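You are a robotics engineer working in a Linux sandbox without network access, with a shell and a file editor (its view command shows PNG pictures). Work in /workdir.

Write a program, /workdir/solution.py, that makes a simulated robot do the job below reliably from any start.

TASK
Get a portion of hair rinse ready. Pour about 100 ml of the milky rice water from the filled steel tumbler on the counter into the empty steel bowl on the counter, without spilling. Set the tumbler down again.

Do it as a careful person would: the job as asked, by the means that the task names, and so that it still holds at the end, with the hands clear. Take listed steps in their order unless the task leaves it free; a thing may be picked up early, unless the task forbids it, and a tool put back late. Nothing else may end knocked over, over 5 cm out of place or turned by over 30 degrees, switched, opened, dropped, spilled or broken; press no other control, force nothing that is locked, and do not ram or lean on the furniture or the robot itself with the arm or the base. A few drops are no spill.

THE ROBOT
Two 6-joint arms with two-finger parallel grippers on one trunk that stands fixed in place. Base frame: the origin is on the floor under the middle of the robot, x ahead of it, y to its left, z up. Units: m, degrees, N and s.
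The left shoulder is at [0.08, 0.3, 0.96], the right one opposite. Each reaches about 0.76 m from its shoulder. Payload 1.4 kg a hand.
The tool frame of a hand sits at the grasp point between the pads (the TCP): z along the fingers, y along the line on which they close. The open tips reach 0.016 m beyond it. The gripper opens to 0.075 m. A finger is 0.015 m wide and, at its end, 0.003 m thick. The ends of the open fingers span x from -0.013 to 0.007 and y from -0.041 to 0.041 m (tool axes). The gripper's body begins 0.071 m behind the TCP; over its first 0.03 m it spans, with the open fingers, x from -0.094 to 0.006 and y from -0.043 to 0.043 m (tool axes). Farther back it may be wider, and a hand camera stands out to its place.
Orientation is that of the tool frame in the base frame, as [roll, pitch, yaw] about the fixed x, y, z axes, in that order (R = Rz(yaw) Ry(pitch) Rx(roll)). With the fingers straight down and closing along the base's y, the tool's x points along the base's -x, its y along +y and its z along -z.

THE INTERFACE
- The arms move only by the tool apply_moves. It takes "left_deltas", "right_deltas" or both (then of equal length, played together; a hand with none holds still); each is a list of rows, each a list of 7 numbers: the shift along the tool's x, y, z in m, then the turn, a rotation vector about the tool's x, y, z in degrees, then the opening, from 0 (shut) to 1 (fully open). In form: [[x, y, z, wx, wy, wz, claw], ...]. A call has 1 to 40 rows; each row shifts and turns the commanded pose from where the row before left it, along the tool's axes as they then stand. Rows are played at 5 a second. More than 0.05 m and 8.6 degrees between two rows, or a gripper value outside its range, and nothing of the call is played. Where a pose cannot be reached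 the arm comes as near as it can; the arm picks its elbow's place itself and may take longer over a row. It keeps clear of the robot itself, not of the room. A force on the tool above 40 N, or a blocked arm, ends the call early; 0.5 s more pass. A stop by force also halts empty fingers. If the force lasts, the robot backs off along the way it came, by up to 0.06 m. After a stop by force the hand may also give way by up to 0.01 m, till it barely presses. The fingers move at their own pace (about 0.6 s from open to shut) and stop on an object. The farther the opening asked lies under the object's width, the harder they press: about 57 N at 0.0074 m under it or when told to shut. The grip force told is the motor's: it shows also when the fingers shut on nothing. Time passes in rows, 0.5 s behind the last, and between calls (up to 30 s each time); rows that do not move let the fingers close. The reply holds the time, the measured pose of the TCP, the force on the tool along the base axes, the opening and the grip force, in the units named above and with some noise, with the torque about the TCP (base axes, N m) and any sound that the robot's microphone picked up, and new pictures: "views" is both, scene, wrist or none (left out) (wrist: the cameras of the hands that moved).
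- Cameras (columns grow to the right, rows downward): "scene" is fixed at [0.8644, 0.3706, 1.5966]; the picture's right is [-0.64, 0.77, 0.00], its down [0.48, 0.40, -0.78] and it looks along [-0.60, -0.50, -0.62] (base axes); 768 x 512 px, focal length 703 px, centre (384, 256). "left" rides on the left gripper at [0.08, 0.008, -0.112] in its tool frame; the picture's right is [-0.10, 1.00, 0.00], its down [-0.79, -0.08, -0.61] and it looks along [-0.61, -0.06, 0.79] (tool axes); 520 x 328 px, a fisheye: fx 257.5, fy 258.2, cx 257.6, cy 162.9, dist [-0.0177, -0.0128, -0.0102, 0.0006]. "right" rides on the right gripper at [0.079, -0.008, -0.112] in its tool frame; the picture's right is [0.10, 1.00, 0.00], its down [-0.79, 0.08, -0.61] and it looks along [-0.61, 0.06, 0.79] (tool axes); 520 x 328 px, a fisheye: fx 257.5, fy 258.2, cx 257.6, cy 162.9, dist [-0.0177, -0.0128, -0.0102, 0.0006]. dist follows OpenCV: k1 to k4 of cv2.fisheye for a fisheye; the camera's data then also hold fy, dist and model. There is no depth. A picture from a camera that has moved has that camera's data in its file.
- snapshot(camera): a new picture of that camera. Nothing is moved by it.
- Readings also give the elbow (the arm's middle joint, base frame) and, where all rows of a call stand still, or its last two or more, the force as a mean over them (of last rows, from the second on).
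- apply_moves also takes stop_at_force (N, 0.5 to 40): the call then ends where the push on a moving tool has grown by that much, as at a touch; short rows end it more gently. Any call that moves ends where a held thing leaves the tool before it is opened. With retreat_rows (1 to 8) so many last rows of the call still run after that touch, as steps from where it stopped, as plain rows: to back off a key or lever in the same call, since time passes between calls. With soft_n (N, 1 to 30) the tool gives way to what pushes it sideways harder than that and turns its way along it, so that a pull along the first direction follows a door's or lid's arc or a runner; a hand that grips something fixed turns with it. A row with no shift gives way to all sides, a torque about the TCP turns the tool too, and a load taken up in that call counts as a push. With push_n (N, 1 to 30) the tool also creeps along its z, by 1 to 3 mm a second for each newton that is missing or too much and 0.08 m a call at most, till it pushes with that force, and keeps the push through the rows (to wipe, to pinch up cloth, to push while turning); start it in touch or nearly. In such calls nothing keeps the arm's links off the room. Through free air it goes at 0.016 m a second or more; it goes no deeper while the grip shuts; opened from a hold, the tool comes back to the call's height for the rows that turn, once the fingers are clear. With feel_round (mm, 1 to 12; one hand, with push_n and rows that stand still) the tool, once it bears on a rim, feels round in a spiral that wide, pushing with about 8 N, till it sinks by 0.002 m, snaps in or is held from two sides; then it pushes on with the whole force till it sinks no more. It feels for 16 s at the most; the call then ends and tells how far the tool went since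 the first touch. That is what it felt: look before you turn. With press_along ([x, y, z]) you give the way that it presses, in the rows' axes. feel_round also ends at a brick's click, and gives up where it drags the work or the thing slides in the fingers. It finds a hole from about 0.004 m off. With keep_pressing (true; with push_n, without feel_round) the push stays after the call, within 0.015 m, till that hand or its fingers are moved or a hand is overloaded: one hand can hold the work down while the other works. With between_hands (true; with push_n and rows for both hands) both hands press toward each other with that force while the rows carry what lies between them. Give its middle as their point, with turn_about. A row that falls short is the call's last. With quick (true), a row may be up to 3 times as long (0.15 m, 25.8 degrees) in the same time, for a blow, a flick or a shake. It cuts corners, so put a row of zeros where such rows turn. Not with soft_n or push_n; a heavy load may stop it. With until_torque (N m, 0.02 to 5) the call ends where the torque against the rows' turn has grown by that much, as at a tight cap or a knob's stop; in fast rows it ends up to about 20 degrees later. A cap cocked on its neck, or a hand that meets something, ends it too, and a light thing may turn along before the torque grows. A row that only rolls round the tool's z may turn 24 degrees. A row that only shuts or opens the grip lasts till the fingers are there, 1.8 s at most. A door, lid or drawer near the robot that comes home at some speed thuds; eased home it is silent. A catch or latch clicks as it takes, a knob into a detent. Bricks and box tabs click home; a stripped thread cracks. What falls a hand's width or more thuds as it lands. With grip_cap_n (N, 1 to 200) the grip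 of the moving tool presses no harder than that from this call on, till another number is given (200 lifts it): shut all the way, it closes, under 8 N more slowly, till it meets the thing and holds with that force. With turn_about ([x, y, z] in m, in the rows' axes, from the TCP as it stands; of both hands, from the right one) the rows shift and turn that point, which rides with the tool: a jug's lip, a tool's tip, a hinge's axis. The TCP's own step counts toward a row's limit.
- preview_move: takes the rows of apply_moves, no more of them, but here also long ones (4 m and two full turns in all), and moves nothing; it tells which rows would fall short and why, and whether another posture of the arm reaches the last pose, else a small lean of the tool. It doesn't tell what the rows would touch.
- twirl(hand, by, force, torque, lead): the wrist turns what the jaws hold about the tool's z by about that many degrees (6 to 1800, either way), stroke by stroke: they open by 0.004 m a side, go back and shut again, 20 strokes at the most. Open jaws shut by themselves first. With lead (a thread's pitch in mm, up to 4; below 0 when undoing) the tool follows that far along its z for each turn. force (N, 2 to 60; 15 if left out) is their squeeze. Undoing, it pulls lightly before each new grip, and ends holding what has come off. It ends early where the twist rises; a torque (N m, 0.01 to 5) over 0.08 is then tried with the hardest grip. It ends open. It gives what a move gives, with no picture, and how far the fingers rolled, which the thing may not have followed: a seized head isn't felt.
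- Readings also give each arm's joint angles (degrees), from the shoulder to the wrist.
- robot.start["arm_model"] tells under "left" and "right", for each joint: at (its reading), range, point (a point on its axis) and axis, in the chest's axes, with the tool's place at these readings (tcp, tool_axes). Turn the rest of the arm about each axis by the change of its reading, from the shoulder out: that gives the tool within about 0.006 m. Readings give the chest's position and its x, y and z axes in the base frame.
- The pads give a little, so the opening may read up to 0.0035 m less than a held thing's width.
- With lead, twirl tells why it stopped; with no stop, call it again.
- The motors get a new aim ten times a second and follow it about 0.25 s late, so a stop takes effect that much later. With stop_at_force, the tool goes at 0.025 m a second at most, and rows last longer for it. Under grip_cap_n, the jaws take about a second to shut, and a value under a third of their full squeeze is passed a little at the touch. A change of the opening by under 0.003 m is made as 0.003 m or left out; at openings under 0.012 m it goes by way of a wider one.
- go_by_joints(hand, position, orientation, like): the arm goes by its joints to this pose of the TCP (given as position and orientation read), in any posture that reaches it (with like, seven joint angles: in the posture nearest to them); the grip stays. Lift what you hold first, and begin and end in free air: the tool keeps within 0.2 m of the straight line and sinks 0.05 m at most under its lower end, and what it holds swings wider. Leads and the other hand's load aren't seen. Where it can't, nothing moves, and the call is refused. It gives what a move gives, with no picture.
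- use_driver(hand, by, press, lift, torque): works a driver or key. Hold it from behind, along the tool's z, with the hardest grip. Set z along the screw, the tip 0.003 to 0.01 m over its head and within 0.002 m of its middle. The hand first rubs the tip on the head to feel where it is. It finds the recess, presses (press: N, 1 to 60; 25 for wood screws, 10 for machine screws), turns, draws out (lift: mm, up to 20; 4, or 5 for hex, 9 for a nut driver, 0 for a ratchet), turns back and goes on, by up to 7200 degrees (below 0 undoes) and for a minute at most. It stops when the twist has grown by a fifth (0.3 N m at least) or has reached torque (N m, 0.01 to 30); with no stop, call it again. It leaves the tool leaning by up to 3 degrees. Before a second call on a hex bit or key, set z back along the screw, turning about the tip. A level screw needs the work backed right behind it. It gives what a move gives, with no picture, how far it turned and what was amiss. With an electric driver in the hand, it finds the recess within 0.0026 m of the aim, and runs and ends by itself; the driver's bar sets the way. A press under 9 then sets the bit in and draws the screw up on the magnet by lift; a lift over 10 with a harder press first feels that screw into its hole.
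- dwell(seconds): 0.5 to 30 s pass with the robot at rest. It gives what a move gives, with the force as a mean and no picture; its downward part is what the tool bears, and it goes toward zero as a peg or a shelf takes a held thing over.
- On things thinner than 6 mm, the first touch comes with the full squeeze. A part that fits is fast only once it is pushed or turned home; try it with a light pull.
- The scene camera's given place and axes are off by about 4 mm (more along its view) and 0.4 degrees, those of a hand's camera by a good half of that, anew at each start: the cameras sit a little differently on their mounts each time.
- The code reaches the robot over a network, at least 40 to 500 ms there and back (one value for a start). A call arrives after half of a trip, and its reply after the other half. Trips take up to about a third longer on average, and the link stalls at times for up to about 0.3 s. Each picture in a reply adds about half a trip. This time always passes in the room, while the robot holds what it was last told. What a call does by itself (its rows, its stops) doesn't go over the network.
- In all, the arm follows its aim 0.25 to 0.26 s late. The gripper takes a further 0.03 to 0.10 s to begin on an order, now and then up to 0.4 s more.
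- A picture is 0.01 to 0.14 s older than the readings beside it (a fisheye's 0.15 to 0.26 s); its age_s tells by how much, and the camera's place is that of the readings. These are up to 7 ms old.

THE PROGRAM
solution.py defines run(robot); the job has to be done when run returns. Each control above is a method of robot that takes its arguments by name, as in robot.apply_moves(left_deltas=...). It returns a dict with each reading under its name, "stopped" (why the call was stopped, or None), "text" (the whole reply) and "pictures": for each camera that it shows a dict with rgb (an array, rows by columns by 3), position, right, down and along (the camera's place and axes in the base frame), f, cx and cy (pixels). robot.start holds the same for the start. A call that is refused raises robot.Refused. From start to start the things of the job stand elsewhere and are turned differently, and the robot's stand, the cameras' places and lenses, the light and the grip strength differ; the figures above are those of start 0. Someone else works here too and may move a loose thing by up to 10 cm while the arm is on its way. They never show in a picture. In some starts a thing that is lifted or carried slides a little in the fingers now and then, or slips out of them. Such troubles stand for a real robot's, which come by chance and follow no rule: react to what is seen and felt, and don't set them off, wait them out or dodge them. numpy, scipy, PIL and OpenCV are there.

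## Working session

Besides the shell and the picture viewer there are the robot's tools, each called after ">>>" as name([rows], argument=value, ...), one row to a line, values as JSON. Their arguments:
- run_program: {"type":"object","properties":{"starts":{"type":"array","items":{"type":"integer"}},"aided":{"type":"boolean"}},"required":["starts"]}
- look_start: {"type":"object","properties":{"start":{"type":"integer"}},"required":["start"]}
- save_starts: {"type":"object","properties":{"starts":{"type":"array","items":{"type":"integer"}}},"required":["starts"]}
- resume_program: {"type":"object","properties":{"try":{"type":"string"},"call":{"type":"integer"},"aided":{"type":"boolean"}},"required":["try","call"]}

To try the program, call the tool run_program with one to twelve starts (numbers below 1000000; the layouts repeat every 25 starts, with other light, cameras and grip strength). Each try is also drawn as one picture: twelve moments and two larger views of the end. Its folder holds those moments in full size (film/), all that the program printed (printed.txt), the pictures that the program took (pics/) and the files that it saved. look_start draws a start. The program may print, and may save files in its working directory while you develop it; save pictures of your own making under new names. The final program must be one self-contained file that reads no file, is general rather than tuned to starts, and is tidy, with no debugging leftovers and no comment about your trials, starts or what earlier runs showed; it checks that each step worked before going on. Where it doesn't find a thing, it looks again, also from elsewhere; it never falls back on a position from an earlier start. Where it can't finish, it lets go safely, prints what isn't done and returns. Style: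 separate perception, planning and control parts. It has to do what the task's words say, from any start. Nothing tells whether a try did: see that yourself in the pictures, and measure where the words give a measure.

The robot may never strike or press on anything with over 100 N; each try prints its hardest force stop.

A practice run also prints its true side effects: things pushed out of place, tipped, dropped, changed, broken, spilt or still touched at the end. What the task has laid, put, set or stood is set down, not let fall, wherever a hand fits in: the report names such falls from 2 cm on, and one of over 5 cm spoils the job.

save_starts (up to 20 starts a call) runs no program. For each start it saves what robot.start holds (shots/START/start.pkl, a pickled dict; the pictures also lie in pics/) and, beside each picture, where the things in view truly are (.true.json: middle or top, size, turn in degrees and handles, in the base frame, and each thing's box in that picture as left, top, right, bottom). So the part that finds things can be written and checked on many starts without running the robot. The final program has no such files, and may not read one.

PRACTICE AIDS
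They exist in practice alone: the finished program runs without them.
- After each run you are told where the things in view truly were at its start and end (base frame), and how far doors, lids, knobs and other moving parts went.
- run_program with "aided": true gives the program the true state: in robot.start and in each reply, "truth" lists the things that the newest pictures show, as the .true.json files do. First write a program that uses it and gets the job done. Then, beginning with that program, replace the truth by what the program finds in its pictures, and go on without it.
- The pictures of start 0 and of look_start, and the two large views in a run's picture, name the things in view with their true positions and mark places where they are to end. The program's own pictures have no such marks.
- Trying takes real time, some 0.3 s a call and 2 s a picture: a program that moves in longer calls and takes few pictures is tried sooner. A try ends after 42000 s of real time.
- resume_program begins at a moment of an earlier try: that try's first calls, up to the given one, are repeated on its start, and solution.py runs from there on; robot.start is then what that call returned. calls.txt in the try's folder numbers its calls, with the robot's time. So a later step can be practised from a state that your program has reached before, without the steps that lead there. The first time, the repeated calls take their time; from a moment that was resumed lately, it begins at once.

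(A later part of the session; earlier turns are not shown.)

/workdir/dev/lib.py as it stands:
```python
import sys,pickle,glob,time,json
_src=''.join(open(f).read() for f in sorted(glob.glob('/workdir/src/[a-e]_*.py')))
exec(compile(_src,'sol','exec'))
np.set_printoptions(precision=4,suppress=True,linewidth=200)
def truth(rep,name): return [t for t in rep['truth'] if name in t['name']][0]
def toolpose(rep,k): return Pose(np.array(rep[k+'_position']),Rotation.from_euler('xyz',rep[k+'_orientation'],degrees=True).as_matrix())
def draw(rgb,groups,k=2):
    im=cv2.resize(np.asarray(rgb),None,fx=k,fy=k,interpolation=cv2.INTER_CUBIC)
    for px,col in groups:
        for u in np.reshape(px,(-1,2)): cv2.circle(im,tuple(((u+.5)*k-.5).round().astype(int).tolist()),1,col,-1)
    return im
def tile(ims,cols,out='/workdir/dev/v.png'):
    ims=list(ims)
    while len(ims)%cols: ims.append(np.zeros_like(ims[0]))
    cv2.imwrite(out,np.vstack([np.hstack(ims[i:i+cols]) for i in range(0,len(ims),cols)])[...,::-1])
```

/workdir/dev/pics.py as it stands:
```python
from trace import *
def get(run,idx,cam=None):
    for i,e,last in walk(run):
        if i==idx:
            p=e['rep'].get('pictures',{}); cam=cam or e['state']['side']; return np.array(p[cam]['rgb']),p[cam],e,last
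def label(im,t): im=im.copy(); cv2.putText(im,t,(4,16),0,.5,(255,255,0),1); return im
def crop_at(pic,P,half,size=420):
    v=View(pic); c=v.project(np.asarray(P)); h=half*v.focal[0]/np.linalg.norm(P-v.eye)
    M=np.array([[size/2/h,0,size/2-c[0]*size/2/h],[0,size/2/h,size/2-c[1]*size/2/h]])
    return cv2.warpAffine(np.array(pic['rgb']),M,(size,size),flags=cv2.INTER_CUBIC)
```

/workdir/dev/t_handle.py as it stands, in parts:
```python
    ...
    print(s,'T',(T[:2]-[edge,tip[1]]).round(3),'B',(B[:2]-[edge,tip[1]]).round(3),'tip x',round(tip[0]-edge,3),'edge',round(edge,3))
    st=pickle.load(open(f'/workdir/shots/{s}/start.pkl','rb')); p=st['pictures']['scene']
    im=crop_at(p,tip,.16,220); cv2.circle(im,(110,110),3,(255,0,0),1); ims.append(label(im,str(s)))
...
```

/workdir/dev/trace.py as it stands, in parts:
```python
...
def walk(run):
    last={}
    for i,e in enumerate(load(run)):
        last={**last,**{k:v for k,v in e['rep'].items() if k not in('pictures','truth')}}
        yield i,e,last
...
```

>>> run_program(starts=[3,32,1,6,9,14], aided=true)

```text
start 3: the program ran to its end; ended at 151 s after 70 calls; force stops 0; side effects: none; picture: runs/014_start3/film.png
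truly, at the start (base frame, m): steel tumbler middle [0.424, -0.187, 0.928], turned -155.0 degrees; steel bowl middle [0.418, 0.097, 0.906], turned 75.0 degrees; top drawer unit drawer middle [0.552, -0.225, 0.755], slid to 0.0 (shut 0.0, open 0.475); second drawer unit drawer middle [0.552, -0.225, 0.605], slid to 0.0 (shut 0.0, open 0.475); right pot cupboard door middle [0.354, 0.251, 0.475], turned to 0.0 degrees (shut 0.0, open 94.0); teaspoon middle [0.68, -0.525, 0.887], turned 7.0 degrees; kitchen scale tare button middle [0.606, 0.557, 0.899], slid to -0.0 (shut 0.0, open 0.002); strainer middle [0.703, -0.422, 0.9], turned -170.0 degrees
truly, at the end (base frame, m): steel tumbler middle [0.431, -0.183, 0.928], turned -165.0 degrees; steel bowl middle [0.418, 0.097, 0.906], turned 75.0 degrees; kitchen scale tare button middle [0.606, 0.557, 0.899], slid to -0.0 (shut 0.0, open 0.002)
truly, parts that move: top drawer unit drawer slides from 0 (shut) to 475 (open) mm: 0 at the start, 0 to 0 on the way, 0 at the end; second drawer unit drawer slides from 0 (shut) to 475 (open) mm: 0 at the start, 0 to 0 on the way, 0 at the end; right pot cupboard door turns from 0 (shut) to 94 (open) degrees: 0 at the start, 0 to 0 on the way, 0 at the end; kitchen scale tare button slides from 0 (shut) to 2 (open) mm: -0 at the start, -0 to -0 on the way, -0 at the end
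FAKE start bowl [ 0.002 -0.094  0.   ]
FAKE start tumbler [ 0.096 -0.     0.   ]
The tumbler holds 131 ml.
FAKE before take tumbler [0.066 0.021 0.   ]
A step failed: the tumbler is no longer where it was.
FAKE while carrying bowl [ 0.001 -0.074  0.   ]
The tumbler holds 28 ml.
Done: about 103 ml are in the bowl, and the tumbler stands on the counter.

start 32: the program ran to its end; ended at 276 s after 95 calls; force stops 0; side effects: none; picture: runs/014_start32/film.png
truly, at the start (base frame, m): steel tumbler middle [0.518, -0.184, 0.928], turned -175.0 degrees; steel bowl middle [0.571, 0.171, 0.906], turned -42.0 degrees; top drawer unit drawer middle [0.702, -0.375, 0.755], slid to 0.0 (shut 0.0, open 0.475); second drawer unit drawer middle [0.702, -0.375, 0.605], slid to 0.0 (shut 0.0, open 0.475)
truly, at the end (base frame, m): steel tumbler middle [0.524, -0.183, 0.928], turned -174.0 degrees; steel bowl middle [0.571, 0.171, 0.906], turned -42.0 degrees
truly, parts that move: top drawer unit drawer slides from 0 (shut) to 475 (open) mm: 0 at the start, 0 to 0 on the way, 0 at the end; second drawer unit drawer slides from 0 (shut) to 475 (open) mm: 0 at the start, 0 to 0 on the way, 0 at the end; kitchen scale tare button slides from 0 (shut) to 2 (open) mm: -0 at the start, -0 to -0 on the way, -0 at the end
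FAKE start bowl [ 0.04  -0.053  0.   ]
FAKE start tumbler [-0.08  -0.035  0.   ]
The tumbler holds 121 ml.
FAKE before take tumbler [-0.01   0.088  0.   ]
A step failed: the tumbler is no longer where it was.
A step failed: there is no way for the hand to its next place.
A step failed: there is no way for the hand to its next place.
FAKE while carrying bowl [-0.047 -0.028  0.   ]
The tumbler holds 19 ml.
Done: about 103 ml are in the bowl, and the tumbler stands on the counter.

start 1: the program ran to its end; ended at 156 s after 69 calls; force stops 0; side effects: none; picture: runs/014_start1/film.png
truly, at the start (base frame, m): steel tumbler middle [0.439, 0.068, 0.928], turned 6.0 degrees; steel bowl middle [0.454, 0.221, 0.906], turned -110.0 degrees; top drawer unit drawer middle [0.602, -0.225, 0.755], slid to 0.0 (shut 0.0, open 0.475); second drawer unit drawer middle [0.602, -0.225, 0.605], slid to 0.0 (shut 0.0, open 0.475); right pot cupboard door middle [0.404, 0.251, 0.475], turned to 0.0 degrees (shut 0.0, open 94.0); kitchen scale tare button middle [0.656, 0.557, 0.899], slid to -0.0 (shut 0.0, open 0.002)
truly, at the end (base frame, m): steel tumbler middle [0.445, 0.062, 0.928], turned 7.0 degrees; steel bowl middle [0.454, 0.221, 0.906], turned -110.0 degrees
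truly, parts that move: top drawer unit drawer slides from 0 (shut) to 475 (open) mm: 0 at the start, 0 to 0 on the way, 0 at the end; second drawer unit drawer slides from 0 (shut) to 475 (open) mm: 0 at the start, 0 to 0 on the way, 0 at the end; right pot cupboard door turns from 0 (shut) to 94 (open) degrees: 0 at the start, 0 to 0 on the way, 0 at the end; kitchen scale tare button slides from 0 (shut) to 2 (open) mm: -0 at the start, -0 to -0 on the way, -0 at the end
FAKE start bowl [ 0.057 -0.003  0.   ]
FAKE start tumbler [-0.055 -0.033  0.   ]
The tumbler holds 122 ml.
FAKE before take tumbler [-0.016 -0.052  0.   ]
A step failed: the tumbler is no longer where it was.
FAKE while carrying bowl [0.026 0.077 0.   ]
The tumbler holds 29 ml.
Done: about 93 ml are in the bowl, and the tumbler stands on the counter.

start 6: the program ran to its end; ended at 252 s after 101 calls; force stops 0; side effects: none; picture: runs/014_start6/film.png
truly, at the start (base frame, m): steel tumbler middle [0.594, -0.1, 0.928], turned 119.0 degrees; steel bowl middle [0.604, 0.122, 0.906], turned -86.0 degrees; top drawer unit drawer middle [0.752, -0.125, 0.755], slid to 0.0 (shut 0.0, open 0.475); right pot cupboard door middle [0.554, 0.351, 0.475], turned to 0.0 degrees (shut 0.0, open 94.0)
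truly, at the end (base frame, m): steel tumbler middle [0.604, -0.048, 0.928], turned 115.0 degrees; steel bowl middle [0.604, 0.122, 0.906], turned -86.0 degrees
truly, parts that move: top drawer unit drawer slides from 0 (shut) to 475 (open) mm: 0 at the start, 0 to 0 on the way, 0 at the end; right pot cupboard door turns from 0 (shut) to 94 (open) degrees: 0 at the start, 0 to 0 on the way, 0 at the end; second drawer unit drawer slides from 0 (shut) to 475 (open) mm: 0 at the start, 0 to 0 on the way, 0 at the end
FAKE start bowl [-0.022  0.054  0.   ]
FAKE start tumbler [-0.08  -0.007  0.   ]
The tumbler holds 132 ml.
FAKE before take tumbler [-0.021 -0.07   0.   ]
A step failed: the tumbler is no longer where it was.
FAKE while carrying bowl [0.018 0.064 0.   ]
The tumbler holds 27 ml.
Done: about 105 ml are in the bowl, and the tumbler stands on the counter.

start 9: the program ran to its end; ended at 515 s after 253 calls; force stops 0; side effects: none; picture: runs/014_start9/film.png
truly, at the start (base frame, m): steel tumbler middle [0.473, -0.17, 0.928], turned -162.0 degrees; steel bowl middle [0.395, 0.213, 0.906], turned -105.0 degrees; top drawer unit drawer middle [0.552, -0.225, 0.755], slid to 0.0 (shut 0.0, open 0.475); kitchen scale tare button middle [0.606, 0.557, 0.899], slid to -0.0 (shut 0.0, open 0.002); second drawer unit drawer middle [0.552, -0.225, 0.605], slid to 0.0 (shut 0.0, open 0.475); right pot cupboard door middle [0.354, 0.251, 0.475], turned to 0.0 degrees (shut 0.0, open 94.0)
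truly, at the end (base frame, m): steel tumbler middle [0.554, -0.149, 0.928], turned -155.0 degrees; steel bowl middle [0.395, 0.213, 0.906], turned -105.0 degrees; kitchen scale tare button middle [0.606, 0.557, 0.899], slid to -0.0 (shut 0.0, open 0.002)
truly, parts that move: top drawer unit drawer slides from 0 (shut) to 475 (open) mm: 0 at the start, 0 to 0 on the way, 0 at the end; kitchen scale tare button slides from 0 (shut) to 2 (open) mm: -0 at the start, -0 to -0 on the way, -0 at the end; second drawer unit drawer slides from 0 (shut) to 475 (open) mm: 0 at the start, 0 to 0 on the way, 0 at the end; right pot cupboard door turns from 0 (shut) to 94 (open) degrees: 0 at the start, 0 to 0 on the way, 0 at the end; spray button slides from 0 (shut) to 6 (open) mm: -0 at the start, -0 to -0 on the way, -0 at the end
FAKE start bowl [ 0.013 -0.096  0.   ]
FAKE start tumbler [ 0.054 -0.063  0.   ]
The tumbler holds 125 ml.
FAKE before take tumbler [-0.047 -0.087  0.   ]
A step failed: the tumbler is no longer where it was.
FAKE while carrying bowl [ 0.064 -0.023  0.   ]
A step failed: the tumbler has shifted in the fingers.
A step failed: the tumbler has shifted in the fingers.
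A step failed: the tumbler has shifted in the fingers.
The tumbler holds 35 ml.
A step failed: the tumbler has shifted in the fingers.
The tumbler holds 13 ml.
Done: about 111 ml are in the bowl, and the tumbler stands on the counter.

start 14: the program ran to its end; ended at 178 s after 70 calls; force stops 0; side effects: none; picture: runs/014_start14/film.png
truly, at the start (base frame, m): steel tumbler middle [0.492, -0.116, 0.928], turned 41.0 degrees; steel bowl middle [0.68, 0.133, 0.906], turned -38.0 degrees; top drawer unit drawer middle [0.602, -0.275, 0.755], slid to 0.0 (shut 0.0, open 0.475); kitchen scale tare button middle [0.656, 0.507, 0.899], slid to -0.0 (shut 0.0, open 0.002); second drawer unit drawer middle [0.602, -0.275, 0.605], slid to 0.0 (shut 0.0, open 0.475); right pot cupboard door middle [0.404, 0.201, 0.475], turned to 0.0 degrees (shut 0.0, open 94.0)
truly, at the end (base frame, m): steel tumbler middle [0.497, -0.12, 0.928], turned 40.0 degrees; steel bowl middle [0.68, 0.133, 0.906], turned -38.0 degrees
truly, parts that move: top drawer unit drawer slides from 0 (shut) to 475 (open) mm: 0 at the start, 0 to 0 on the way, 0 at the end; kitchen scale tare button slides from 0 (shut) to 2 (open) mm: -0 at the start, -0 to -0 on the way, -0 at the end; second drawer unit drawer slides from 0 (shut) to 475 (open) mm: 0 at the start, 0 to 0 on the way, 0 at the end; right pot cupboard door turns from 0 (shut) to 94 (open) degrees: 0 at the start, 0 to 0 on the way, 0 at the end
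FAKE start bowl [-0.08  -0.054  0.   ]
FAKE start tumbler [0.004 0.097 0.   ]
The tumbler holds 130 ml.
FAKE before take tumbler [-0.033 -0.059  0.   ]
A step failed: the tumbler is no longer where it was.
FAKE while carrying bowl [-0.039  0.032  0.   ]
The tumbler holds 24 ml.
Done: about 106 ml are in the bowl, and the tumbler stands on the counter.
```

```bash
cd /workdir/dev; python3 trace.py 014_start9 20 253 | grep -v lower_onto | grep -v inspect | cut -c1-200
```

```text
25 58s take r [ 420 -188 1038] w75.2 Fz2 T [0.473, -0.17, 0.928] 0 dB [ 4 -4 -7]
26 58s take r [ 420 -188 1038] w75.2 Fz2 T [0.473, -0.17, 0.928] 0 dB [ 4 -4 -7]
27 58s take/bowl_has_moved/scan_scene r [ 420 -188 1038] w75.2 Fz2 T [0.473, -0.17, 0.928] 0 dB [ 4 -4 -7]
28 62s take r [ 417 -186  949] w75.2 Fz3 T [0.473, -0.17, 0.928] 0 dB [ 4 -4 -7]
29 62s take r [ 417 -186  949] w75.2 Fz3 T [0.473, -0.17, 0.928] 0 dB [ 4 -4 -7]
30 64s take r [ 425 -181  932] w75.2 Fz1 T [0.473, -0.17, 0.928] 0 dB [ 4 -4 -7]
31 65s take r [ 448 -174  939] w75.2 Fz-0 T [0.473, -0.17, 0.928] 0 dB [ 4 -4 -7]
32 66s take r [ 465 -169  942] w75.2 Fz-0 T [0.473, -0.17, 0.928] 0 dB [ 4 -4 -7]
33 68s take r [ 473 -166  937] w75.2 Fz-0 T [0.473, -0.17, 0.928] 0 dB [ 4 -4 -7]
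34 70s take/grip r [ 474 -166  938] w63.2 Fz0 T [0.473, -0.169, 0.928] 1 dB [ 4 -4 -7]
35 72s take r [ 474 -166  951] w63.2 Fz-5 tilt 0.9 true 2 dpos [-3 -3 -9] dB [ 4 -4 -7]
36 78s pour/approach_bowl r [ 501  104 1031] w65.6 Fz-4 tilt 1.8 true 3 dpos [  5  -2 -33] dB [-60  19  -7]
37 84s make_safe/put_down r [ 471 -160 1003] w65.6 Fz-5 tilt 1.6 true 2 dpos [ 3  2 14] dB [-60  19  -7]
38 86s make_safe/put_down r [ 473 -166 1011] w65.6 Fz-2 tilt 0.4 true 2 dpos [ 2  2 15] dB [-60  19  -7]
39 87s make_safe/put_down r [ 475 -166 1004] w65.6 Fz1 tilt 1.2 true 4 dpos [ 2  1 15] dB [-60  19  -7]
53 104s make_safe/put_down/grip r [ 475 -167  961] w75.2 Fz-2 T [0.481, -0.163, 0.928] 0 dB [-60  19  -7]
54 107s make_safe/put_down/back_away r [ 422 -185 1033] w75.2 Fz-2 T [0.481, -0.163, 0.928] 0 dB [-60  19  -7]
61 127s take r [ 428 -183 1039] w75.2 Fz2 T [0.481, -0.163, 0.928] 0 dB [ 4 -4 -8]
62 127s take r [ 428 -183 1039] w75.2 Fz2 T [0.481, -0.163, 0.928] 0 dB [ 4 -4 -8]
63 127s take/bowl_has_moved/scan_scene r [ 428 -183 1039] w75.2 Fz2 T [0.481, -0.163, 0.928] 0 dB [ 4 -4 -8]
64 131s take r [ 424 -183  949] w75.2 Fz2 T [0.481, -0.163, 0.928] 0 dB [ 4 -4 -8]
65 131s take r [ 424 -183  949] w75.2 Fz2 T [0.481, -0.163, 0.928] 0 dB [ 4 -4 -8]
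66 133s take r [ 436 -176  932] w75.2 Fz0 T [0.481, -0.163, 0.928] 0 dB [ 4 -4 -8]
67 135s take r [ 458 -169  941] w75.2 Fz1 T [0.481, -0.163, 0.928] 0 dB [ 4 -4 -8]
68 136s take r [ 471 -166  937] w75.2 Fz0 T [0.481, -0.163, 0.928] 0 dB [ 4 -4 -8]
69 137s take r [ 483 -162  940] w75.2 Fz1 T [0.481, -0.163, 0.928] 0 dB [ 4 -4 -8]
70 139s take/grip r [ 484 -162  940] w63.6 Fz-0 T [0.481, -0.163, 0.928] 0 dB [ 4 -4 -8]
71 141s take r [ 483 -161  952] w63.6 Fz-5 tilt 1.1 true 1 dpos [-2 -2 -8] dB [ 4 -4 -8]
72 148s pour/approach_bowl r [ 452  130 1035] w66.0 Fz-4 tilt 1.6 true 8 dpos [  9   0 -36] dB [ 4 -4 -8]
73 154s make_safe/put_down r [ 478 -158 1006] w65.6 Fz-4 tilt 1.0 true 7 dpos [ 4 -2 10] dB [ 4 -4 -8]
74 156s make_safe/put_down r [ 479 -161 1007] w65.6 Fz-2 tilt 0.8 true 7 dpos [ 3 -1 10] dB [ 4 -4 -8]
75 157s make_safe/put_down r [ 486 -161 1003] w65.6 Fz0 tilt 0.8 true 9 dpos [ 4 -1 10] dB [ 4 -4 -8]
88 173s make_safe/put_down/grip r [ 488 -160  968] w75.2 Fz-2 T [0.501, -0.161, 0.928] 0 dB [ 4 -4 -8]
89 175s make_safe/put_down/back_away r [ 434 -178 1031] w75.2 Fz-4 T [0.501, -0.161, 0.928] 0 dB [ 4 -4 -8]
94 189s take r [ 446 -180 1037] w75.2 Fz2 T [0.501, -0.161, 0.928] 0 dB [ 5 -6 -1]
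95 189s take r [ 446 -180 1037] w75.2 Fz2 T [0.501, -0.161, 0.928] 0 dB [ 5 -6 -1]
96 189s take/bowl_has_moved/scan_scene r [ 446 -180 1037] w75.2 Fz2 T [0.501, -0.161, 0.928] 0 dB [ 5 -6 -1]
97 193s take r [ 443 -178  948] w75.2 Fz3 T [0.501, -0.161, 0.928] 0 dB [ 5 -6 -1]
98 193s take r [ 443 -178  948] w75.2 Fz3 T [0.501, -0.161, 0.928] 0 dB [ 5 -6 -1]
99 195s take r [ 457 -171  932] w75.2 Fz1 T [0.501, -0.161, 0.928] 0 dB [ 5 -6 -1]
100 197s take r [ 480 -165  942] w75.2 Fz-0 T [0.501, -0.161, 0.928] 0 dB [ 5 -6 -1]
101 198s take r [ 491 -162  939] w75.2 Fz-1 T [0.501, -0.161, 0.928] 0 dB [ 5 -6 -1]
102 199s take r [ 503 -158  938] w75.2 Fz-1 T [0.501, -0.161, 0.928] 0 dB [ 5 -6 -1]
103 201s take/grip r [ 503 -158  939] w63.6 Fz1 T [0.501, -0.161, 0.928] 1 dB [ 5 -6 -1]
104 204s take r [ 500 -158  949] w63.6 Fz-5 tilt 1.7 true 1 dpos [-4 -3 -8] dB [ 5 -6 -1]
105 210s pour/approach_bowl r [ 450  132 1027] w66.0 Fz-4 tilt 1.8 true 10 dpos [ 10  -2 -37] dB [ 5 -6 -1]
106 217s make_safe/put_down r [ 498 -152 1006] w65.6 Fz-4 tilt 1.4 true 8 dpos [ 4 -2 10] dB [ 5 -6 -1]
107 218s make_safe/put_down r [ 501 -158 1008] w65.6 Fz-2 tilt 0.4 true 9 dpos [ 4 -1  9] dB [ 5 -6 -1]
108 219s make_safe/put_down r [ 506 -157 1003] w65.6 Fz0 tilt 0.6 true 10 dpos [ 4 -2 10] dB [ 5 -6 -1]
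121 235s make_safe/put_down/grip r [ 509 -157  968] w75.2 Fz-2 T [0.522, -0.158, 0.928] 1 dB [ 5 -6 -1]
122 238s make_safe/put_down/back_away r [ 455 -176 1032] w75.2 Fz-3 T [0.522, -0.159, 0.928] 0 dB [ 5 -6 -1]
127 251s take r [ 464 -177 1035] w75.2 Fz1 T [0.522, -0.159, 0.928] 0 dB [ 5 -4 -7]
128 251s take r [ 464 -177 1035] w75.2 Fz1 T [0.522, -0.159, 0.928] 0 dB [ 5 -4 -7]
129 251s take/bowl_has_moved/scan_scene r [ 464 -177 1035] w75.2 Fz1 T [0.522, -0.159, 0.928] 0 dB [ 5 -4 -7]
130 255s take r [ 465 -178  948] w75.2 Fz2 T [0.522, -0.159, 0.928] 0 dB [ 5 -4 -7]
131 255s take r [ 465 -178  948] w75.2 Fz2 T [0.522, -0.159, 0.928] 0 dB [ 5 -4 -7]
132 258s take r [ 478 -173  932] w75.2 Fz1 T [0.522, -0.159, 0.928] 0 dB [ 5 -4 -7]
133 259s take r [ 500 -166  942] w75.2 Fz-1 T [0.522, -0.159, 0.928] 0 dB [ 5 -4 -7]
134 260s take r [ 513 -161  940] w75.2 Fz0 T [0.522, -0.159, 0.928] 0 dB [ 5 -4 -7]
135 261s take r [ 523 -158  938] w75.2 Fz-0 T [0.522, -0.159, 0.928] 0 dB [ 5 -4 -7]
136 263s take/grip r [ 523 -158  938] w64.8 Fz-0 T [0.522, -0.16, 0.928] 0 dB [ 5 -4 -7]
137 266s take r [ 522 -158  945] w64.8 Fz-5 tilt 1.6 true 2 dpos [-2 -3 -9] dB [ 5 -4 -7]
138 272s pour/approach_bowl r [ 450  129 1037] w64.4 Fz-4 tilt 2.1 true 3 dpos [  3  -8 -11] dB [ 5 -4 -7]
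139 275s pour/approach_bowl r [ 456  122 1027] w63.6 Fz-2 tilt 31.5 true 31 dpos [ 0 -9 -8] dB [ 5 -4 -7]
140 275s pour/approach_bowl/see_bowl r [ 456  122 1027] w63.6 Fz-2 tilt 32.1 true 31 dpos [  1 -10 -11] dB [ 5 -4 -7]
141 278s pour/approach_bowl r [ 447  139 1020] w63.6 Fz-3 tilt 40.3 true 38 dpos [  3 -10 -10] dB [ 3 -6 -8]
142 278s pour/approach_bowl/see_bowl r [ 447  139 1020] w63.6 Fz-3 tilt 40.3 true 38 dpos [  3 -10 -10] dB [ 3 -6 -8]
143 282s pour r [ 428  186 1014] w63.6 Fz-4 tilt 41.2 true 39 dpos [  3 -10 -12] dB [ 4 -9 -8]
144 283s pour r [ 419  196 1008] w63.6 Fz-5 tilt 40.7 true 39 dpos [  4 -10 -11] dB [ 4 -9 -8]
145 288s pour r [ 438  184 1002] w63.6 Fz1 tilt 68.1 true 66 dpos [ 3 -9 -9] dB [ 4 -9 -8]
146 292s pour r [436 181 996] w63.6 Fz-0 tilt 74.3 true 72 dpos [ 4 -9 -8] dB [ 4 -9 -8]
147 293s pour r [436 181 996] w63.6 Fz-1 tilt 74.3 true 72 dpos [ 4 -9 -8] dB [ 4 -9 -8]
148 298s pour r [ 418  197 1008] w63.6 Fz-3 tilt 42.1 true 40 dpos [  0  -9 -12] dB [ 4 -9 -8]
149 301s pour r [ 459  124 1031] w63.6 Fz-1 tilt 31.3 true 29 dpos [  0  -8 -13] dB [ 4 -9 -8]
150 301s pour/see_bowl r [ 459  124 1031] w63.6 Fz-1 tilt 31.3 true 29 dpos [  0  -8 -13] dB [ 4 -9 -8]
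151 309s put_down r [ 522 -158  968] w63.6 Fz-4 tilt 1.1 true 4 dpos [ -5   0 -12] dB [ 1 -6 -8]
152 310s put_down r [ 524 -157  970] w63.6 Fz0 tilt 1.1 true 5 dpos [ -4  -1 -12] dB [ 1 -6 -8]
153 312s put_down r [ 524 -158  948] w63.6 Fz-0 tilt 0.3 true 4 dpos [ -3  -3 -11] dB [ 1 -6 -8]
159 319s put_down/grip r [ 527 -157  940] w74.4 Fz-1 T [0.529, -0.159, 0.928] 0 dB [ 1 -6 -8]
160 323s put_down/back_away r [ 470 -175 1029] w74.4 Fz-4 T [0.529, -0.159, 0.928] 0 dB [ 1 -6 -8]
172 353s take r [ 470 -174 1036] w74.4 Fz2 T [0.529, -0.159, 0.928] 0 dB [ 4 -6 -1]
173 353s take r [ 470 -174 1036] w74.4 Fz2 T [0.529, -0.159, 0.928] 0 dB [ 4 -6 -1]
174 353s take/bowl_has_moved/scan_scene r [ 470 -174 1036] w74.4 Fz2 T [0.529, -0.159, 0.928] 0 dB [ 4 -6 -1]
175 357s take r [ 473 -176  947] w74.4 Fz3 T [0.529, -0.159, 0.928] 0 dB [ 4 -6 -1]
176 357s take r [ 473 -176  947] w74.4 Fz3 T [0.529, -0.159, 0.928] 0 dB [ 4 -6 -1]
177 359s take r [ 483 -172  932] w74.4 Fz1 T [0.529, -0.159, 0.928] 0 dB [ 4 -6 -1]
178 360s take r [ 507 -164  942] w74.4 Fz0 T [0.529, -0.159, 0.928] 0 dB [ 4 -6 -1]
179 362s take r [ 517 -161  939] w74.4 Fz0 T [0.529, -0.159, 0.928] 0 dB [ 4 -6 -1]
180 363s take r [ 531 -157  939] w74.4 Fz-0 T [0.529, -0.159, 0.928] 0 dB [ 4 -6 -1]
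181 365s take/grip r [ 532 -156  939] w63.6 Fz0 T [0.529, -0.159, 0.928] 0 dB [ 4 -6 -1]
182 367s take r [ 534 -156  953] w63.6 Fz-4 tilt 0.2 true 1 dpos [-3 -3 -8] dB [ 4 -6 -1]
183 374s pour/approach_bowl r [ 450  133 1032] w64.0 Fz-3 tilt 1.5 true 11 dpos [  4  -4 -27] dB [ 4 -6 -1]
184 377s pour/approach_bowl r [ 456  125 1025] w64.0 Fz-1 tilt 31.4 true 27 dpos [  8 -10 -22] dB [ 4 -6 -1]
185 377s pour/approach_bowl/see_bowl r [ 456  125 1025] w64.0 Fz-1 tilt 31.4 true 27 dpos [  8 -10 -22] dB [ 4 -6 -1]
186 384s make_safe/put_down r [ 530 -155 1003] w63.2 Fz-3 tilt 0.8 true 13 dpos [-4  1 24] dB [ 4 -6 -1]
187 385s make_safe/put_down r [ 530 -155 1006] w63.2 Fz-3 tilt 0.6 true 14 dpos [-4  0 24] dB [ 4 -6 -1]
188 387s make_safe/put_down r [ 531 -157 1003] w63.2 Fz0 tilt 0.6 true 15 dpos [-4  1 24] dB [ 4 -6 -1]
205 407s make_safe/put_down/grip r [ 537 -156  955] w75.2 Fz-1 T [0.549, -0.152, 0.928] 0 dB [ 4 -6 -1]
206 410s make_safe/put_down/back_away r [ 479 -175 1030] w75.2 Fz-4 T [0.549, -0.152, 0.928] 0 dB [ 4 -6 -1]
211 422s take r [ 493 -170 1037] w75.2 Fz2 T [0.549, -0.152, 0.928] 0 dB [ 5 -6 -2]
212 422s take r [ 493 -170 1037] w75.2 Fz2 T [0.549, -0.152, 0.928] 0 dB [ 5 -6 -2]
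213 422s take/bowl_has_moved/scan_scene r [ 493 -170 1037] w75.2 Fz2 T [0.549, -0.152, 0.928] 0 dB [ 5 -6 -2]
214 426s take r [ 494 -169  946] w75.2 Fz2 T [0.549, -0.152, 0.928] 0 dB [ 5 -6 -2]
215 426s take r [ 494 -169  946] w75.2 Fz2 T [0.549, -0.152, 0.928] 0 dB [ 5 -6 -2]
216 429s take r [ 503 -165  933] w75.2 Fz0 T [0.549, -0.152, 0.928] 0 dB [ 5 -6 -2]
217 430s take r [ 528 -156  942] w75.2 Fz0 T [0.549, -0.152, 0.928] 0 dB [ 5 -6 -2]
218 431s take r [ 539 -153  939] w75.2 Fz0 T [0.549, -0.152, 0.928] 0 dB [ 5 -6 -2]
219 432s take r [ 551 -150  939] w75.2 Fz-1 T [0.549, -0.152, 0.928] 0 dB [ 5 -6 -2]
220 434s take/grip r [ 551 -150  939] w64.4 Fz-1 T [0.549, -0.152, 0.928] 0 dB [ 5 -6 -2]
221 436s take r [ 552 -149  952] w64.4 Fz-4 tilt 0.5 true 1 dpos [-2 -2 -8] dB [ 5 -6 -2]
222 443s pour/approach_bowl r [ 448  132 1033] w64.4 Fz-2 tilt 1.5 true 4 dpos [  4  -6 -10] dB [ 5 -6 -2]
223 446s pour/approach_bowl r [ 454  122 1023] w64.4 Fz-2 tilt 31.4 true 34 dpos [ 3 -6 -9] dB [ 5 -6 -2]
224 446s pour/approach_bowl/see_bowl r [ 454  122 1023] w64.4 Fz-2 tilt 31.4 true 34 dpos [ 3 -6 -9] dB [ 5 -6 -2]
225 449s pour/approach_bowl r [ 447  140 1024] w64.4 Fz-2 tilt 39.9 true 42 dpos [ 3 -6 -9] dB [  3  -4 -10]
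226 449s pour/approach_bowl/see_bowl r [ 447  140 1024] w64.4 Fz-2 tilt 39.9 true 42 dpos [ 3 -6 -9] dB [  3  -4 -10]
227 452s pour r [ 433  185 1001] w64.4 Fz-3 tilt 62.8 true 64 dpos [ 4 -6 -8] dB [  5 -16  -8]
228 454s pour r [ 430  195 1000] w64.4 Fz-2 tilt 62.7 true 64 dpos [ 3 -5 -8] dB [  5 -16  -8]
229 456s pour r [432 191 995] w64.4 Fz-0 tilt 71.9 true 73 dpos [ 3 -5 -7] dB [  5 -16  -8]
230 459s pour r [432 191 993] w64.4 Fz-1 tilt 77.0 true 79 dpos [ 4 -4 -7] dB [  5 -16  -8]
231 461s pour r [432 191 993] w64.4 Fz-1 tilt 77.0 true 79 dpos [ 4 -4 -7] dB [  5 -16  -8]
232 465s pour r [ 422  201 1009] w64.4 Fz-3 tilt 58.6 true 60 dpos [ 1 -3 -9] dB [  5 -16  -8]
233 468s pour r [ 460  132 1032] w64.4 Fz-2 tilt 31.5 true 33 dpos [ 1 -4 -9] dB [  5 -16  -8]
234 468s pour/see_bowl r [ 460  132 1032] w64.4 Fz-2 tilt 31.5 true 33 dpos [ 1 -4 -9] dB [  5 -16  -8]
235 475s put_down r [ 548 -148  973] w64.4 Fz-3 tilt 0.9 true 0 dpos [-2 -1 -9] dB [ 1 -5 -8]
236 476s put_down r [ 551 -149  974] w64.4 Fz0 tilt 1.2 true 1 dpos [-2  0 -8] dB [ 1 -5 -8]
237 478s put_down r [ 551 -149  951] w64.4 Fz2 tilt 0.2 true 1 dpos [-2 -1 -8] dB [ 1 -5 -8]
244 487s put_down/grip r [ 554 -148  938] w75.2 Fz-1 T [0.554, -0.149, 0.928] 0 dB [ 1 -5 -8]
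245 490s put_down/back_away r [ 496 -166 1030] w75.2 Fz-3 T [0.554, -0.149, 0.928] 0 dB [ 1 -5 -8]
253 515s use r [ 292 -463 1097] w75.2 Fz-4 T [0.554, -0.149, 0.928] 0 dB [ 1 -5 -8]
```

View /workdir/runs/014_start9/film.png

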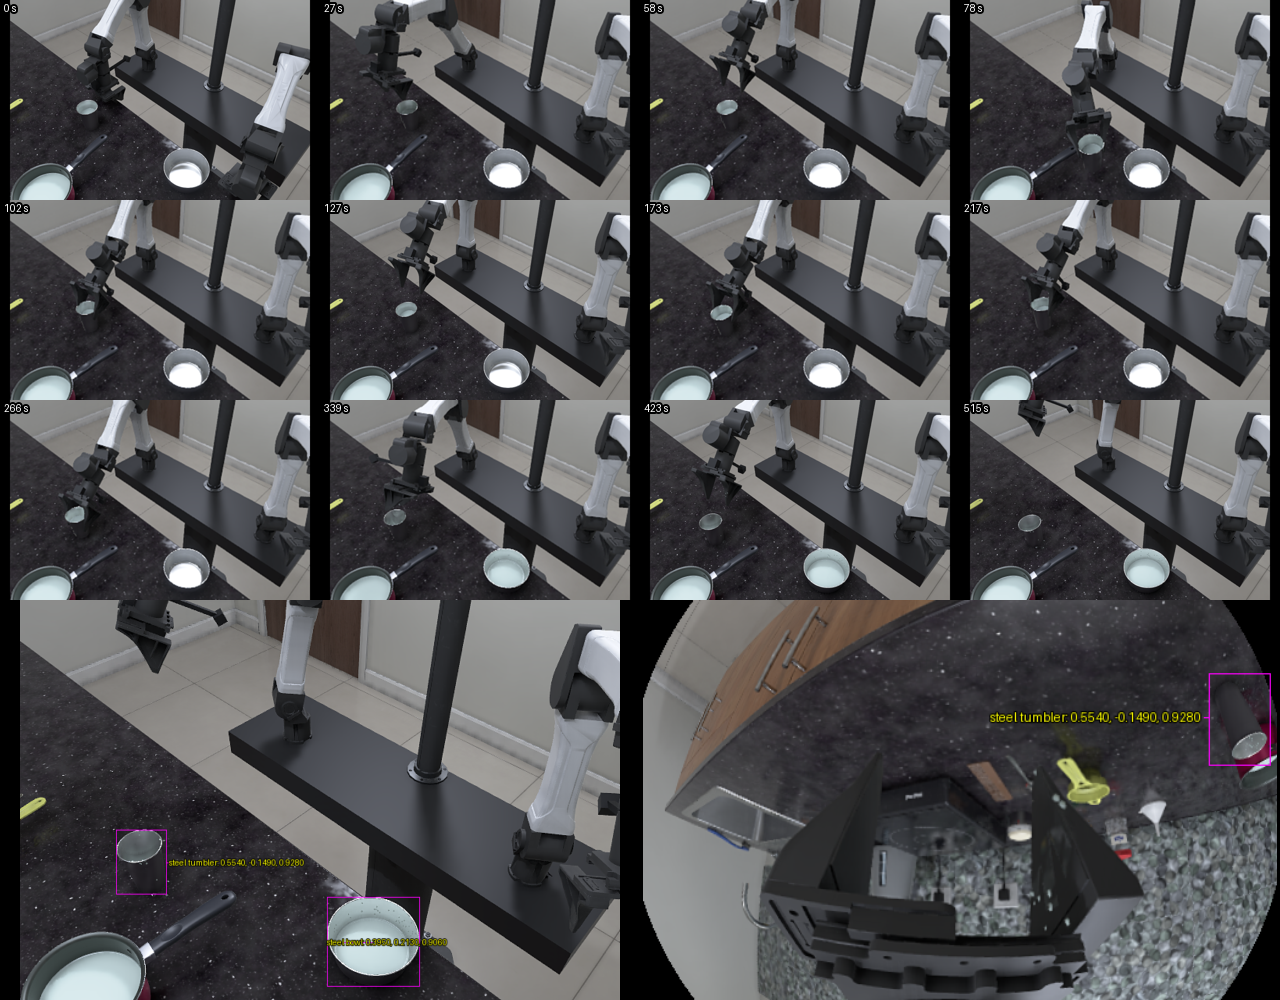

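```bash
cd /workdir/dev; cat t_handle.py; cat layouts.py | head -20; cat > t_9.py <<'EOF'
from pics import *
L=list(walk('014_start9'))
for i,e,l in L:
    if i in(35,36,71,72,104,105,137,138,182,183,221,222):
        print(i,e['rep']['text'].replace('\n',' ')[:700]); 
        if i in (36,): print({k:v for k,v in e['rep'].items() if k not in('pictures','truth','text')})
ims=[]
sc=[(i,e['rep']['pictures']['scene']) for i,e,l in L if 'scene' in e['rep'].get('pictures',{})]
for i,p in (sc[0],sc[-1]): ims.append(label(np.array(p['rgb'])[200:512,0:500],str(i)))
a,b=[x.astype(float) for x in ims]; ims.append(np.clip(np.abs(a-b)*4,0,255).astype(np.uint8))
tile(ims,2)
EOF
python3 t_9.py
```

```text
from pics import *
from layouts import things
ims=[]
for s in range(25):
    t=things(s); T=np.r_[t['steel tumbler']['centre'][:2],.975]; B=np.r_[t['steel bowl']['centre'][:2],.933]
    if 'top drawer unit drawer' in t: D=np.array(t['top drawer unit drawer']['centre'][:2])
    elif 'kitchen scale tare button' in t: D=np.array(t['kitchen scale tare button']['centre'][:2])-[.054,.782]
    else: D=np.array(t['right pot cupboard door']['centre'][:2])+[.198,-.476]
    tip=np.r_[D+[-.054,.186],.955]; edge=D[0]-.229
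    print(s,'T',(T[:2]-[edge,tip[1]]).round(3),'B',(B[:2]-[edge,tip[1]]).round(3),'tip x',round(tip[0]-edge,3),'edge',round(edge,3))
    st=pickle.load(open(f'/workdir/shots/{s}/start.pkl','rb')); p=st['pictures']['scene']
    im=crop_at(p,tip,.16,220); cv2.circle(im,(110,110),3,(255,0,0),1); ims.append(label(im,str(s)))
tile(ims,5)
import json,glob,numpy as np
def things(s):
    out={}
    for f in glob.glob(f'/workdir/shots/{s}/**/*.true.json',recursive=True):
        d=json.load(open(f)); d=d if isinstance(d,list) else d.get('things',d.get('truth'))
        for t in d: out[t['name']]=t
    return out
if __name__=='__main__':
    for s in range(25):
        t=things(s); T=np.array(t['steel tumbler']['centre'][:2]); B=np.array(t['steel bowl']['centre'][:2])
        f=lambda p:'R%.3f L%.3f'%(np.hypot(*(p-[.06,-.3])),np.hypot(*(p-[.06,.3])))
        print(s,T,f(T),'|',B,f(B),'| sep %.3f'%np.hypot(*(T-B)),[(k,v['centre'][:2]) for k,v in t.items() if k in('saucepan',)])
35 time_s: 71.9 left_position: [0.2881, 0.4595, 1.0953] left_orientation: [179.6, 29.0, -145.6] left_force: [0.9, 0.2, -1.8] left_mean force: [-0.31, -0.91, -2.11] left_moment: [0.01, 0.04, -0.01] left_width: 0.0752 left_grip_force: 0.0 left_joint angles: [-34.8, -10.5, 0.0, 89.2, 72.3, 90.2, -0.4] left_elbow: [0.0369, 0.284, 1.2201] right_position: [0.4738, -0.1665, 0.9511] right_orientation: [176.3, 63.4, -165.7] right_force: [1.3, -0.3, -5.0] right_mean force: [-0.21, -0.13, -5.19] right_moment: [0.07, -0.09, 0.02] right_width: 0.0632 right_grip_force: 53.3 right_joint angles: [17.4, 0.2, 0.0, 133.5, -17.2, 89.1, 1.4] right_elbow: [0.08, -0.2941, 1.2241] right joints allow a turn about the t
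36 time_s: 78.1 left_position: [0.2881, 0.4595, 1.0953] left_orientation: [179.6, 29.0, -145.6] left_force: [0.1, 0.3, -1.9] left_mean force: [0.03, -0.77, -2.2] left_moment: [0.03, 0.06, -0.01] left_width: 0.0752 left_grip_force: 0.0 left_joint angles: [-34.8, -10.5, 0.0, 89.2, 72.3, 90.2, -0.4] left_elbow: [0.0369, 0.284, 1.2201] right_position: [0.5011, 0.1037, 1.0307] right_orientation: [-175.6, 65.4, -115.5] right_force: [-4.7, -4.0, -3.8] right_mean force: [-5.38, -4.79, -3.64] right_moment: [0.05, -0.05, -0.05] right_width: 0.0656 right_grip_force: 52.6 right_joint angles: [37.9, 30.5, 0.0, 76.8, 9.0, 70.3, -11.5] right_elbow: [0.1811, -0.2059, 1.1881] right joints allow a turn about the
{'stopped': None, 'time_s': 78.1, 'left_position': [0.2881, 0.4595, 1.0953], 'left_orientation': [179.6, 29.0, -145.6], 'left_force': [0.1, 0.3, -1.9], 'left_mean force': [0.03, -0.77, -2.2], 'left_moment': [0.03, 0.06, -0.01], 'left_width': 0.0752, 'left_grip_force': 0.0, 'left_joint angles': [-34.8, -10.5, 0.0, 89.2, 72.3, 90.2, -0.4], 'left_elbow': [0.0369, 0.284, 1.2201], 'right_position': [0.5011, 0.1037, 1.0307], 'right_orientation': [-175.6, 65.4, -115.5], 'right_force': [-4.7, -4.0, -3.8], 'right_mean force': [-5.38, -4.79, -3.64], 'right_moment': [0.05, -0.05, -0.05], 'right_width': 0.0656, 'right_grip_force': 52.6, 'right_joint angles': [37.9, 30.5, 0.0, 76.8, 9.0, 70.3, -11.5], 'right_elbow': [0.1811, -0.2059, 1.1881], "right joints allow a turn about the tool's z of": [130.0, -100.0], 'chest position': [-0.0001, 0.0002, 0.96], 'chest axes': [[1.0, 0.0, 0.0], [0.0, 1.0, 0.0], [0.0, 0.0, 1.0]]}
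71 time_s: 141.3 left_position: [0.2881, 0.4595, 1.0953] left_orientation: [179.6, 29.0, -145.6] left_force: [-0.9, -1.0, -2.1] left_mean force: [0.09, -0.82, -1.48] left_moment: [0.07, 0.04, -0.01] left_width: 0.0752 left_grip_force: 0.1 left_joint angles: [-34.8, -10.5, 0.0, 89.2, 72.3, 90.2, -0.4] left_elbow: [0.0369, 0.284, 1.2201] right_position: [0.4829, -0.1608, 0.9525] right_orientation: [176.5, 63.8, -164.8] right_force: [-0.1, -1.0, -5.2] right_mean force: [0.07, -0.27, -5.83] right_moment: [0.04, -0.12, 0.03] right_width: 0.0636 right_grip_force: 53.3 right_joint angles: [17.6, 2.2, 0.0, 131.5, -17.6, 88.6, 1.0] right_elbow: [0.089, -0.2911, 1.224] right joints allow a turn about the
72 time_s: 147.7 left_position: [0.2881, 0.4595, 1.0953] left_orientation: [179.6, 29.0, -145.6] left_force: [-0.1, -1.1, -1.9] left_mean force: [-0.34, -1.07, -2.02] left_moment: [0.0, 0.04, -0.03] left_width: 0.0752 left_grip_force: 0.1 left_joint angles: [-34.8, -10.5, 0.0, 89.2, 72.3, 90.2, -0.4] left_elbow: [0.0369, 0.284, 1.2201] right_position: [0.4515, 0.1296, 1.0349] right_orientation: [-173.4, 64.9, -97.5] right_force: [-4.5, -3.6, -4.0] right_mean force: [-5.95, -4.98, -4.16] right_moment: [0.03, -0.06, -0.08] right_width: 0.066 right_grip_force: 52.1 right_joint angles: [40.4, 29.5, 0.0, 76.2, 13.7, 58.7, -19.4] right_elbow: [0.1741, -0.203, 1.19] right joints allow a turn about the
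104 time_s: 203.6 left_position: [0.2881, 0.4596, 1.0953] left_orientation: [179.6, 29.1, -145.6] left_force: [-0.6, -0.3, -2.0] left_mean force: [-0.1, -0.38, -2.07] left_moment: [0.0, 0.01, -0.02] left_width: 0.0752 left_grip_force: 0.1 left_joint angles: [-34.8, -10.5, 0.0, 89.2, 72.3, 90.2, -0.4] left_elbow: [0.0369, 0.284, 1.2201] right_position: [0.5005, -0.1583, 0.9493] right_orientation: [175.4, 62.9, -166.7] right_force: [0.2, 0.2, -4.9] right_mean force: [-0.84, -0.33, -5.84] right_moment: [0.02, -0.13, 0.02] right_width: 0.0636 right_grip_force: 53.1 right_joint angles: [17.3, 6.4, 0.0, 127.0, -16.4, 89.0, 1.8] right_elbow: [0.1069, -0.2853, 1.2221] right joints allow a turn about the
105 time_s: 210.0 left_position: [0.2881, 0.4596, 1.0954] left_orientation: [179.6, 29.1, -145.6] left_force: [-0.1, -0.8, -1.3] left_mean force: [0.21, -0.7, -1.7] left_moment: [0.03, -0.01, -0.01] left_width: 0.0752 left_grip_force: 0.0 left_joint angles: [-34.8, -10.5, 0.0, 89.2, 72.3, 90.2, -0.4] left_elbow: [0.0369, 0.284, 1.2201] right_position: [0.4496, 0.1319, 1.0266] right_orientation: [-173.6, 64.8, -97.7] right_force: [-4.8, -2.8, -4.2] right_mean force: [-5.84, -5.0, -4.21] right_moment: [0.04, -0.03, -0.06] right_width: 0.066 right_grip_force: 53.1 right_joint angles: [40.7, 29.7, 0.0, 77.7, 12.1, 59.1, -19.2] right_elbow: [0.174, -0.2009, 1.1891] right joints allow a turn about the
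137 time_s: 265.6 left_position: [0.2882, 0.4596, 1.0954] left_orientation: [179.6, 29.1, -145.6] left_force: [-0.7, -1.1, -1.3] left_mean force: [0.3, -0.69, -1.88] left_moment: [0.0, 0.02, -0.02] left_width: 0.0752 left_grip_force: 0.0 left_joint angles: [-34.8, -10.5, 0.0, 89.2, 72.3, 90.2, -0.4] left_elbow: [0.0369, 0.284, 1.2201] right_position: [0.5219, -0.1585, 0.9452] right_orientation: [175.8, 62.5, -166.8] right_force: [0.2, -0.3, -5.2] right_mean force: [0.26, -0.11, -4.92] right_moment: [-0.01, -0.05, 0.01] right_width: 0.0648 right_grip_force: 53.9 right_joint angles: [16.4, 11.0, 0.0, 122.3, -15.9, 88.7, 1.5] right_elbow: [0.1279, -0.28, 1.219] right joints allow a turn about the t
138 time_s: 272.2 left_position: [0.2882, 0.4596, 1.0954] left_orientation: [179.6, 29.1, -145.6] left_force: [1.0, -0.7, -2.1] left_mean force: [-0.13, -0.5, -2.0] left_moment: [-0.01, 0.04, -0.01] left_width: 0.0752 left_grip_force: 0.0 left_joint angles: [-34.8, -10.5, 0.0, 89.2, 72.3, 90.2, -0.4] left_elbow: [0.0369, 0.284, 1.2201] right_position: [0.45, 0.1293, 1.0366] right_orientation: [-172.8, 64.1, -97.3] right_force: [-4.8, -4.1, -3.6] right_mean force: [-5.83, -4.87, -4.25] right_moment: [0.04, -0.04, -0.08] right_width: 0.0644 right_grip_force: 51.1 right_joint angles: [40.7, 29.3, 0.0, 75.5, 15.3, 59.7, -19.8] right_elbow: [0.173, -0.203, 1.1901] right joints allow a turn about the 
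182 time_s: 367.2 left_position: [0.2882, 0.4596, 1.0955] left_orientation: [179.6, 29.1, -145.6] left_force: [-0.6, -0.4, -2.4] left_mean force: [-0.08, -0.91, -1.85] left_moment: [0.03, 0.03, -0.01] left_width: 0.0752 left_grip_force: 0.1 left_joint angles: [-34.8, -10.5, 0.0, 89.1, 72.3, 90.2, -0.4] left_elbow: [0.0369, 0.284, 1.2201] right_position: [0.534, -0.156, 0.9529] right_orientation: [176.0, 64.3, -166.6] right_force: [0.3, -0.5, -3.6] right_mean force: [-0.71, -0.47, -3.79] right_moment: [0.04, -0.07, -0.01] right_width: 0.0636 right_grip_force: 53.0 right_joint angles: [16.4, 12.4, 0.0, 120.1, -16.8, 88.7, 1.3] right_elbow: [0.1329, -0.2782, 1.218] right joints allow a turn about t
183 time_s: 373.8 left_position: [0.2882, 0.4596, 1.0955] left_orientation: [179.6, 29.1, -145.6] left_force: [-0.4, -0.5, -2.0] left_mean force: [-0.25, -0.89, -1.95] left_moment: [0.02, 0.01, -0.04] left_width: 0.0752 left_grip_force: 0.0 left_joint angles: [-34.8, -10.5, 0.0, 89.1, 72.3, 90.2, -0.4] left_elbow: [0.0369, 0.284, 1.2201] right_position: [0.4495, 0.1328, 1.032] right_orientation: [-173.4, 64.8, -97.5] right_force: [-4.1, -3.1, -3.2] right_mean force: [-5.63, -4.6, -3.22] right_moment: [0.03, -0.04, -0.05] right_width: 0.064 right_grip_force: 53.4 right_joint angles: [40.9, 29.7, 0.0, 76.6, 13.2, 59.3, -19.2] right_elbow: [0.174, -0.2009, 1.189] right joints allow a turn about the
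221 time_s: 436.5 left_position: [0.2882, 0.4596, 1.0955] left_orientation: [179.6, 29.1, -145.6] left_force: [0.1, -0.8, -2.3] left_mean force: [0.23, -0.35, -2.07] left_moment: [0.05, 0.03, -0.02] left_width: 0.0752 left_grip_force: 0.1 left_joint angles: [-34.8, -10.5, 0.0, 89.1, 72.3, 90.2, -0.4] left_elbow: [0.0369, 0.284, 1.2201] right_position: [0.5525, -0.1489, 0.952] right_orientation: [175.9, 64.3, -166.9] right_force: [-0.1, 0.9, -4.1] right_mean force: [0.97, -0.21, -4.84] right_moment: [-0.02, -0.06, 0.02] right_width: 0.0644 right_grip_force: 52.8 right_joint angles: [16.7, 16.4, 0.0, 115.2, -15.9, 89.1, 1.5] right_elbow: [0.1501, -0.2731, 1.213] right joints allow a turn about the
222 time_s: 443.1 left_position: [0.2882, 0.4596, 1.0955] left_orientation: [179.6, 29.1, -145.6] left_force: [-0.1, -0.6, -1.2] left_mean force: [0.18, -0.67, -1.93] left_moment: [0.0, 0.01, 0.0] left_width: 0.0752 left_grip_force: 0.0 left_joint angles: [-34.8, -10.5, 0.0, 89.1, 72.3, 90.2, -0.4] left_elbow: [0.0369, 0.284, 1.2201] right_position: [0.4482, 0.1317, 1.0328] right_orientation: [-172.5, 65.2, -96.2] right_force: [-4.7, -3.8, -2.1] right_mean force: [-6.01, -5.19, -3.47] right_moment: [0.06, -0.02, -0.07] right_width: 0.0644 right_grip_force: 53.1 right_joint angles: [40.8, 29.1, 0.0, 77.5, 12.5, 58.8, -19.5] right_elbow: [0.172, -0.203, 1.1911] right joints allow a turn about the 
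```

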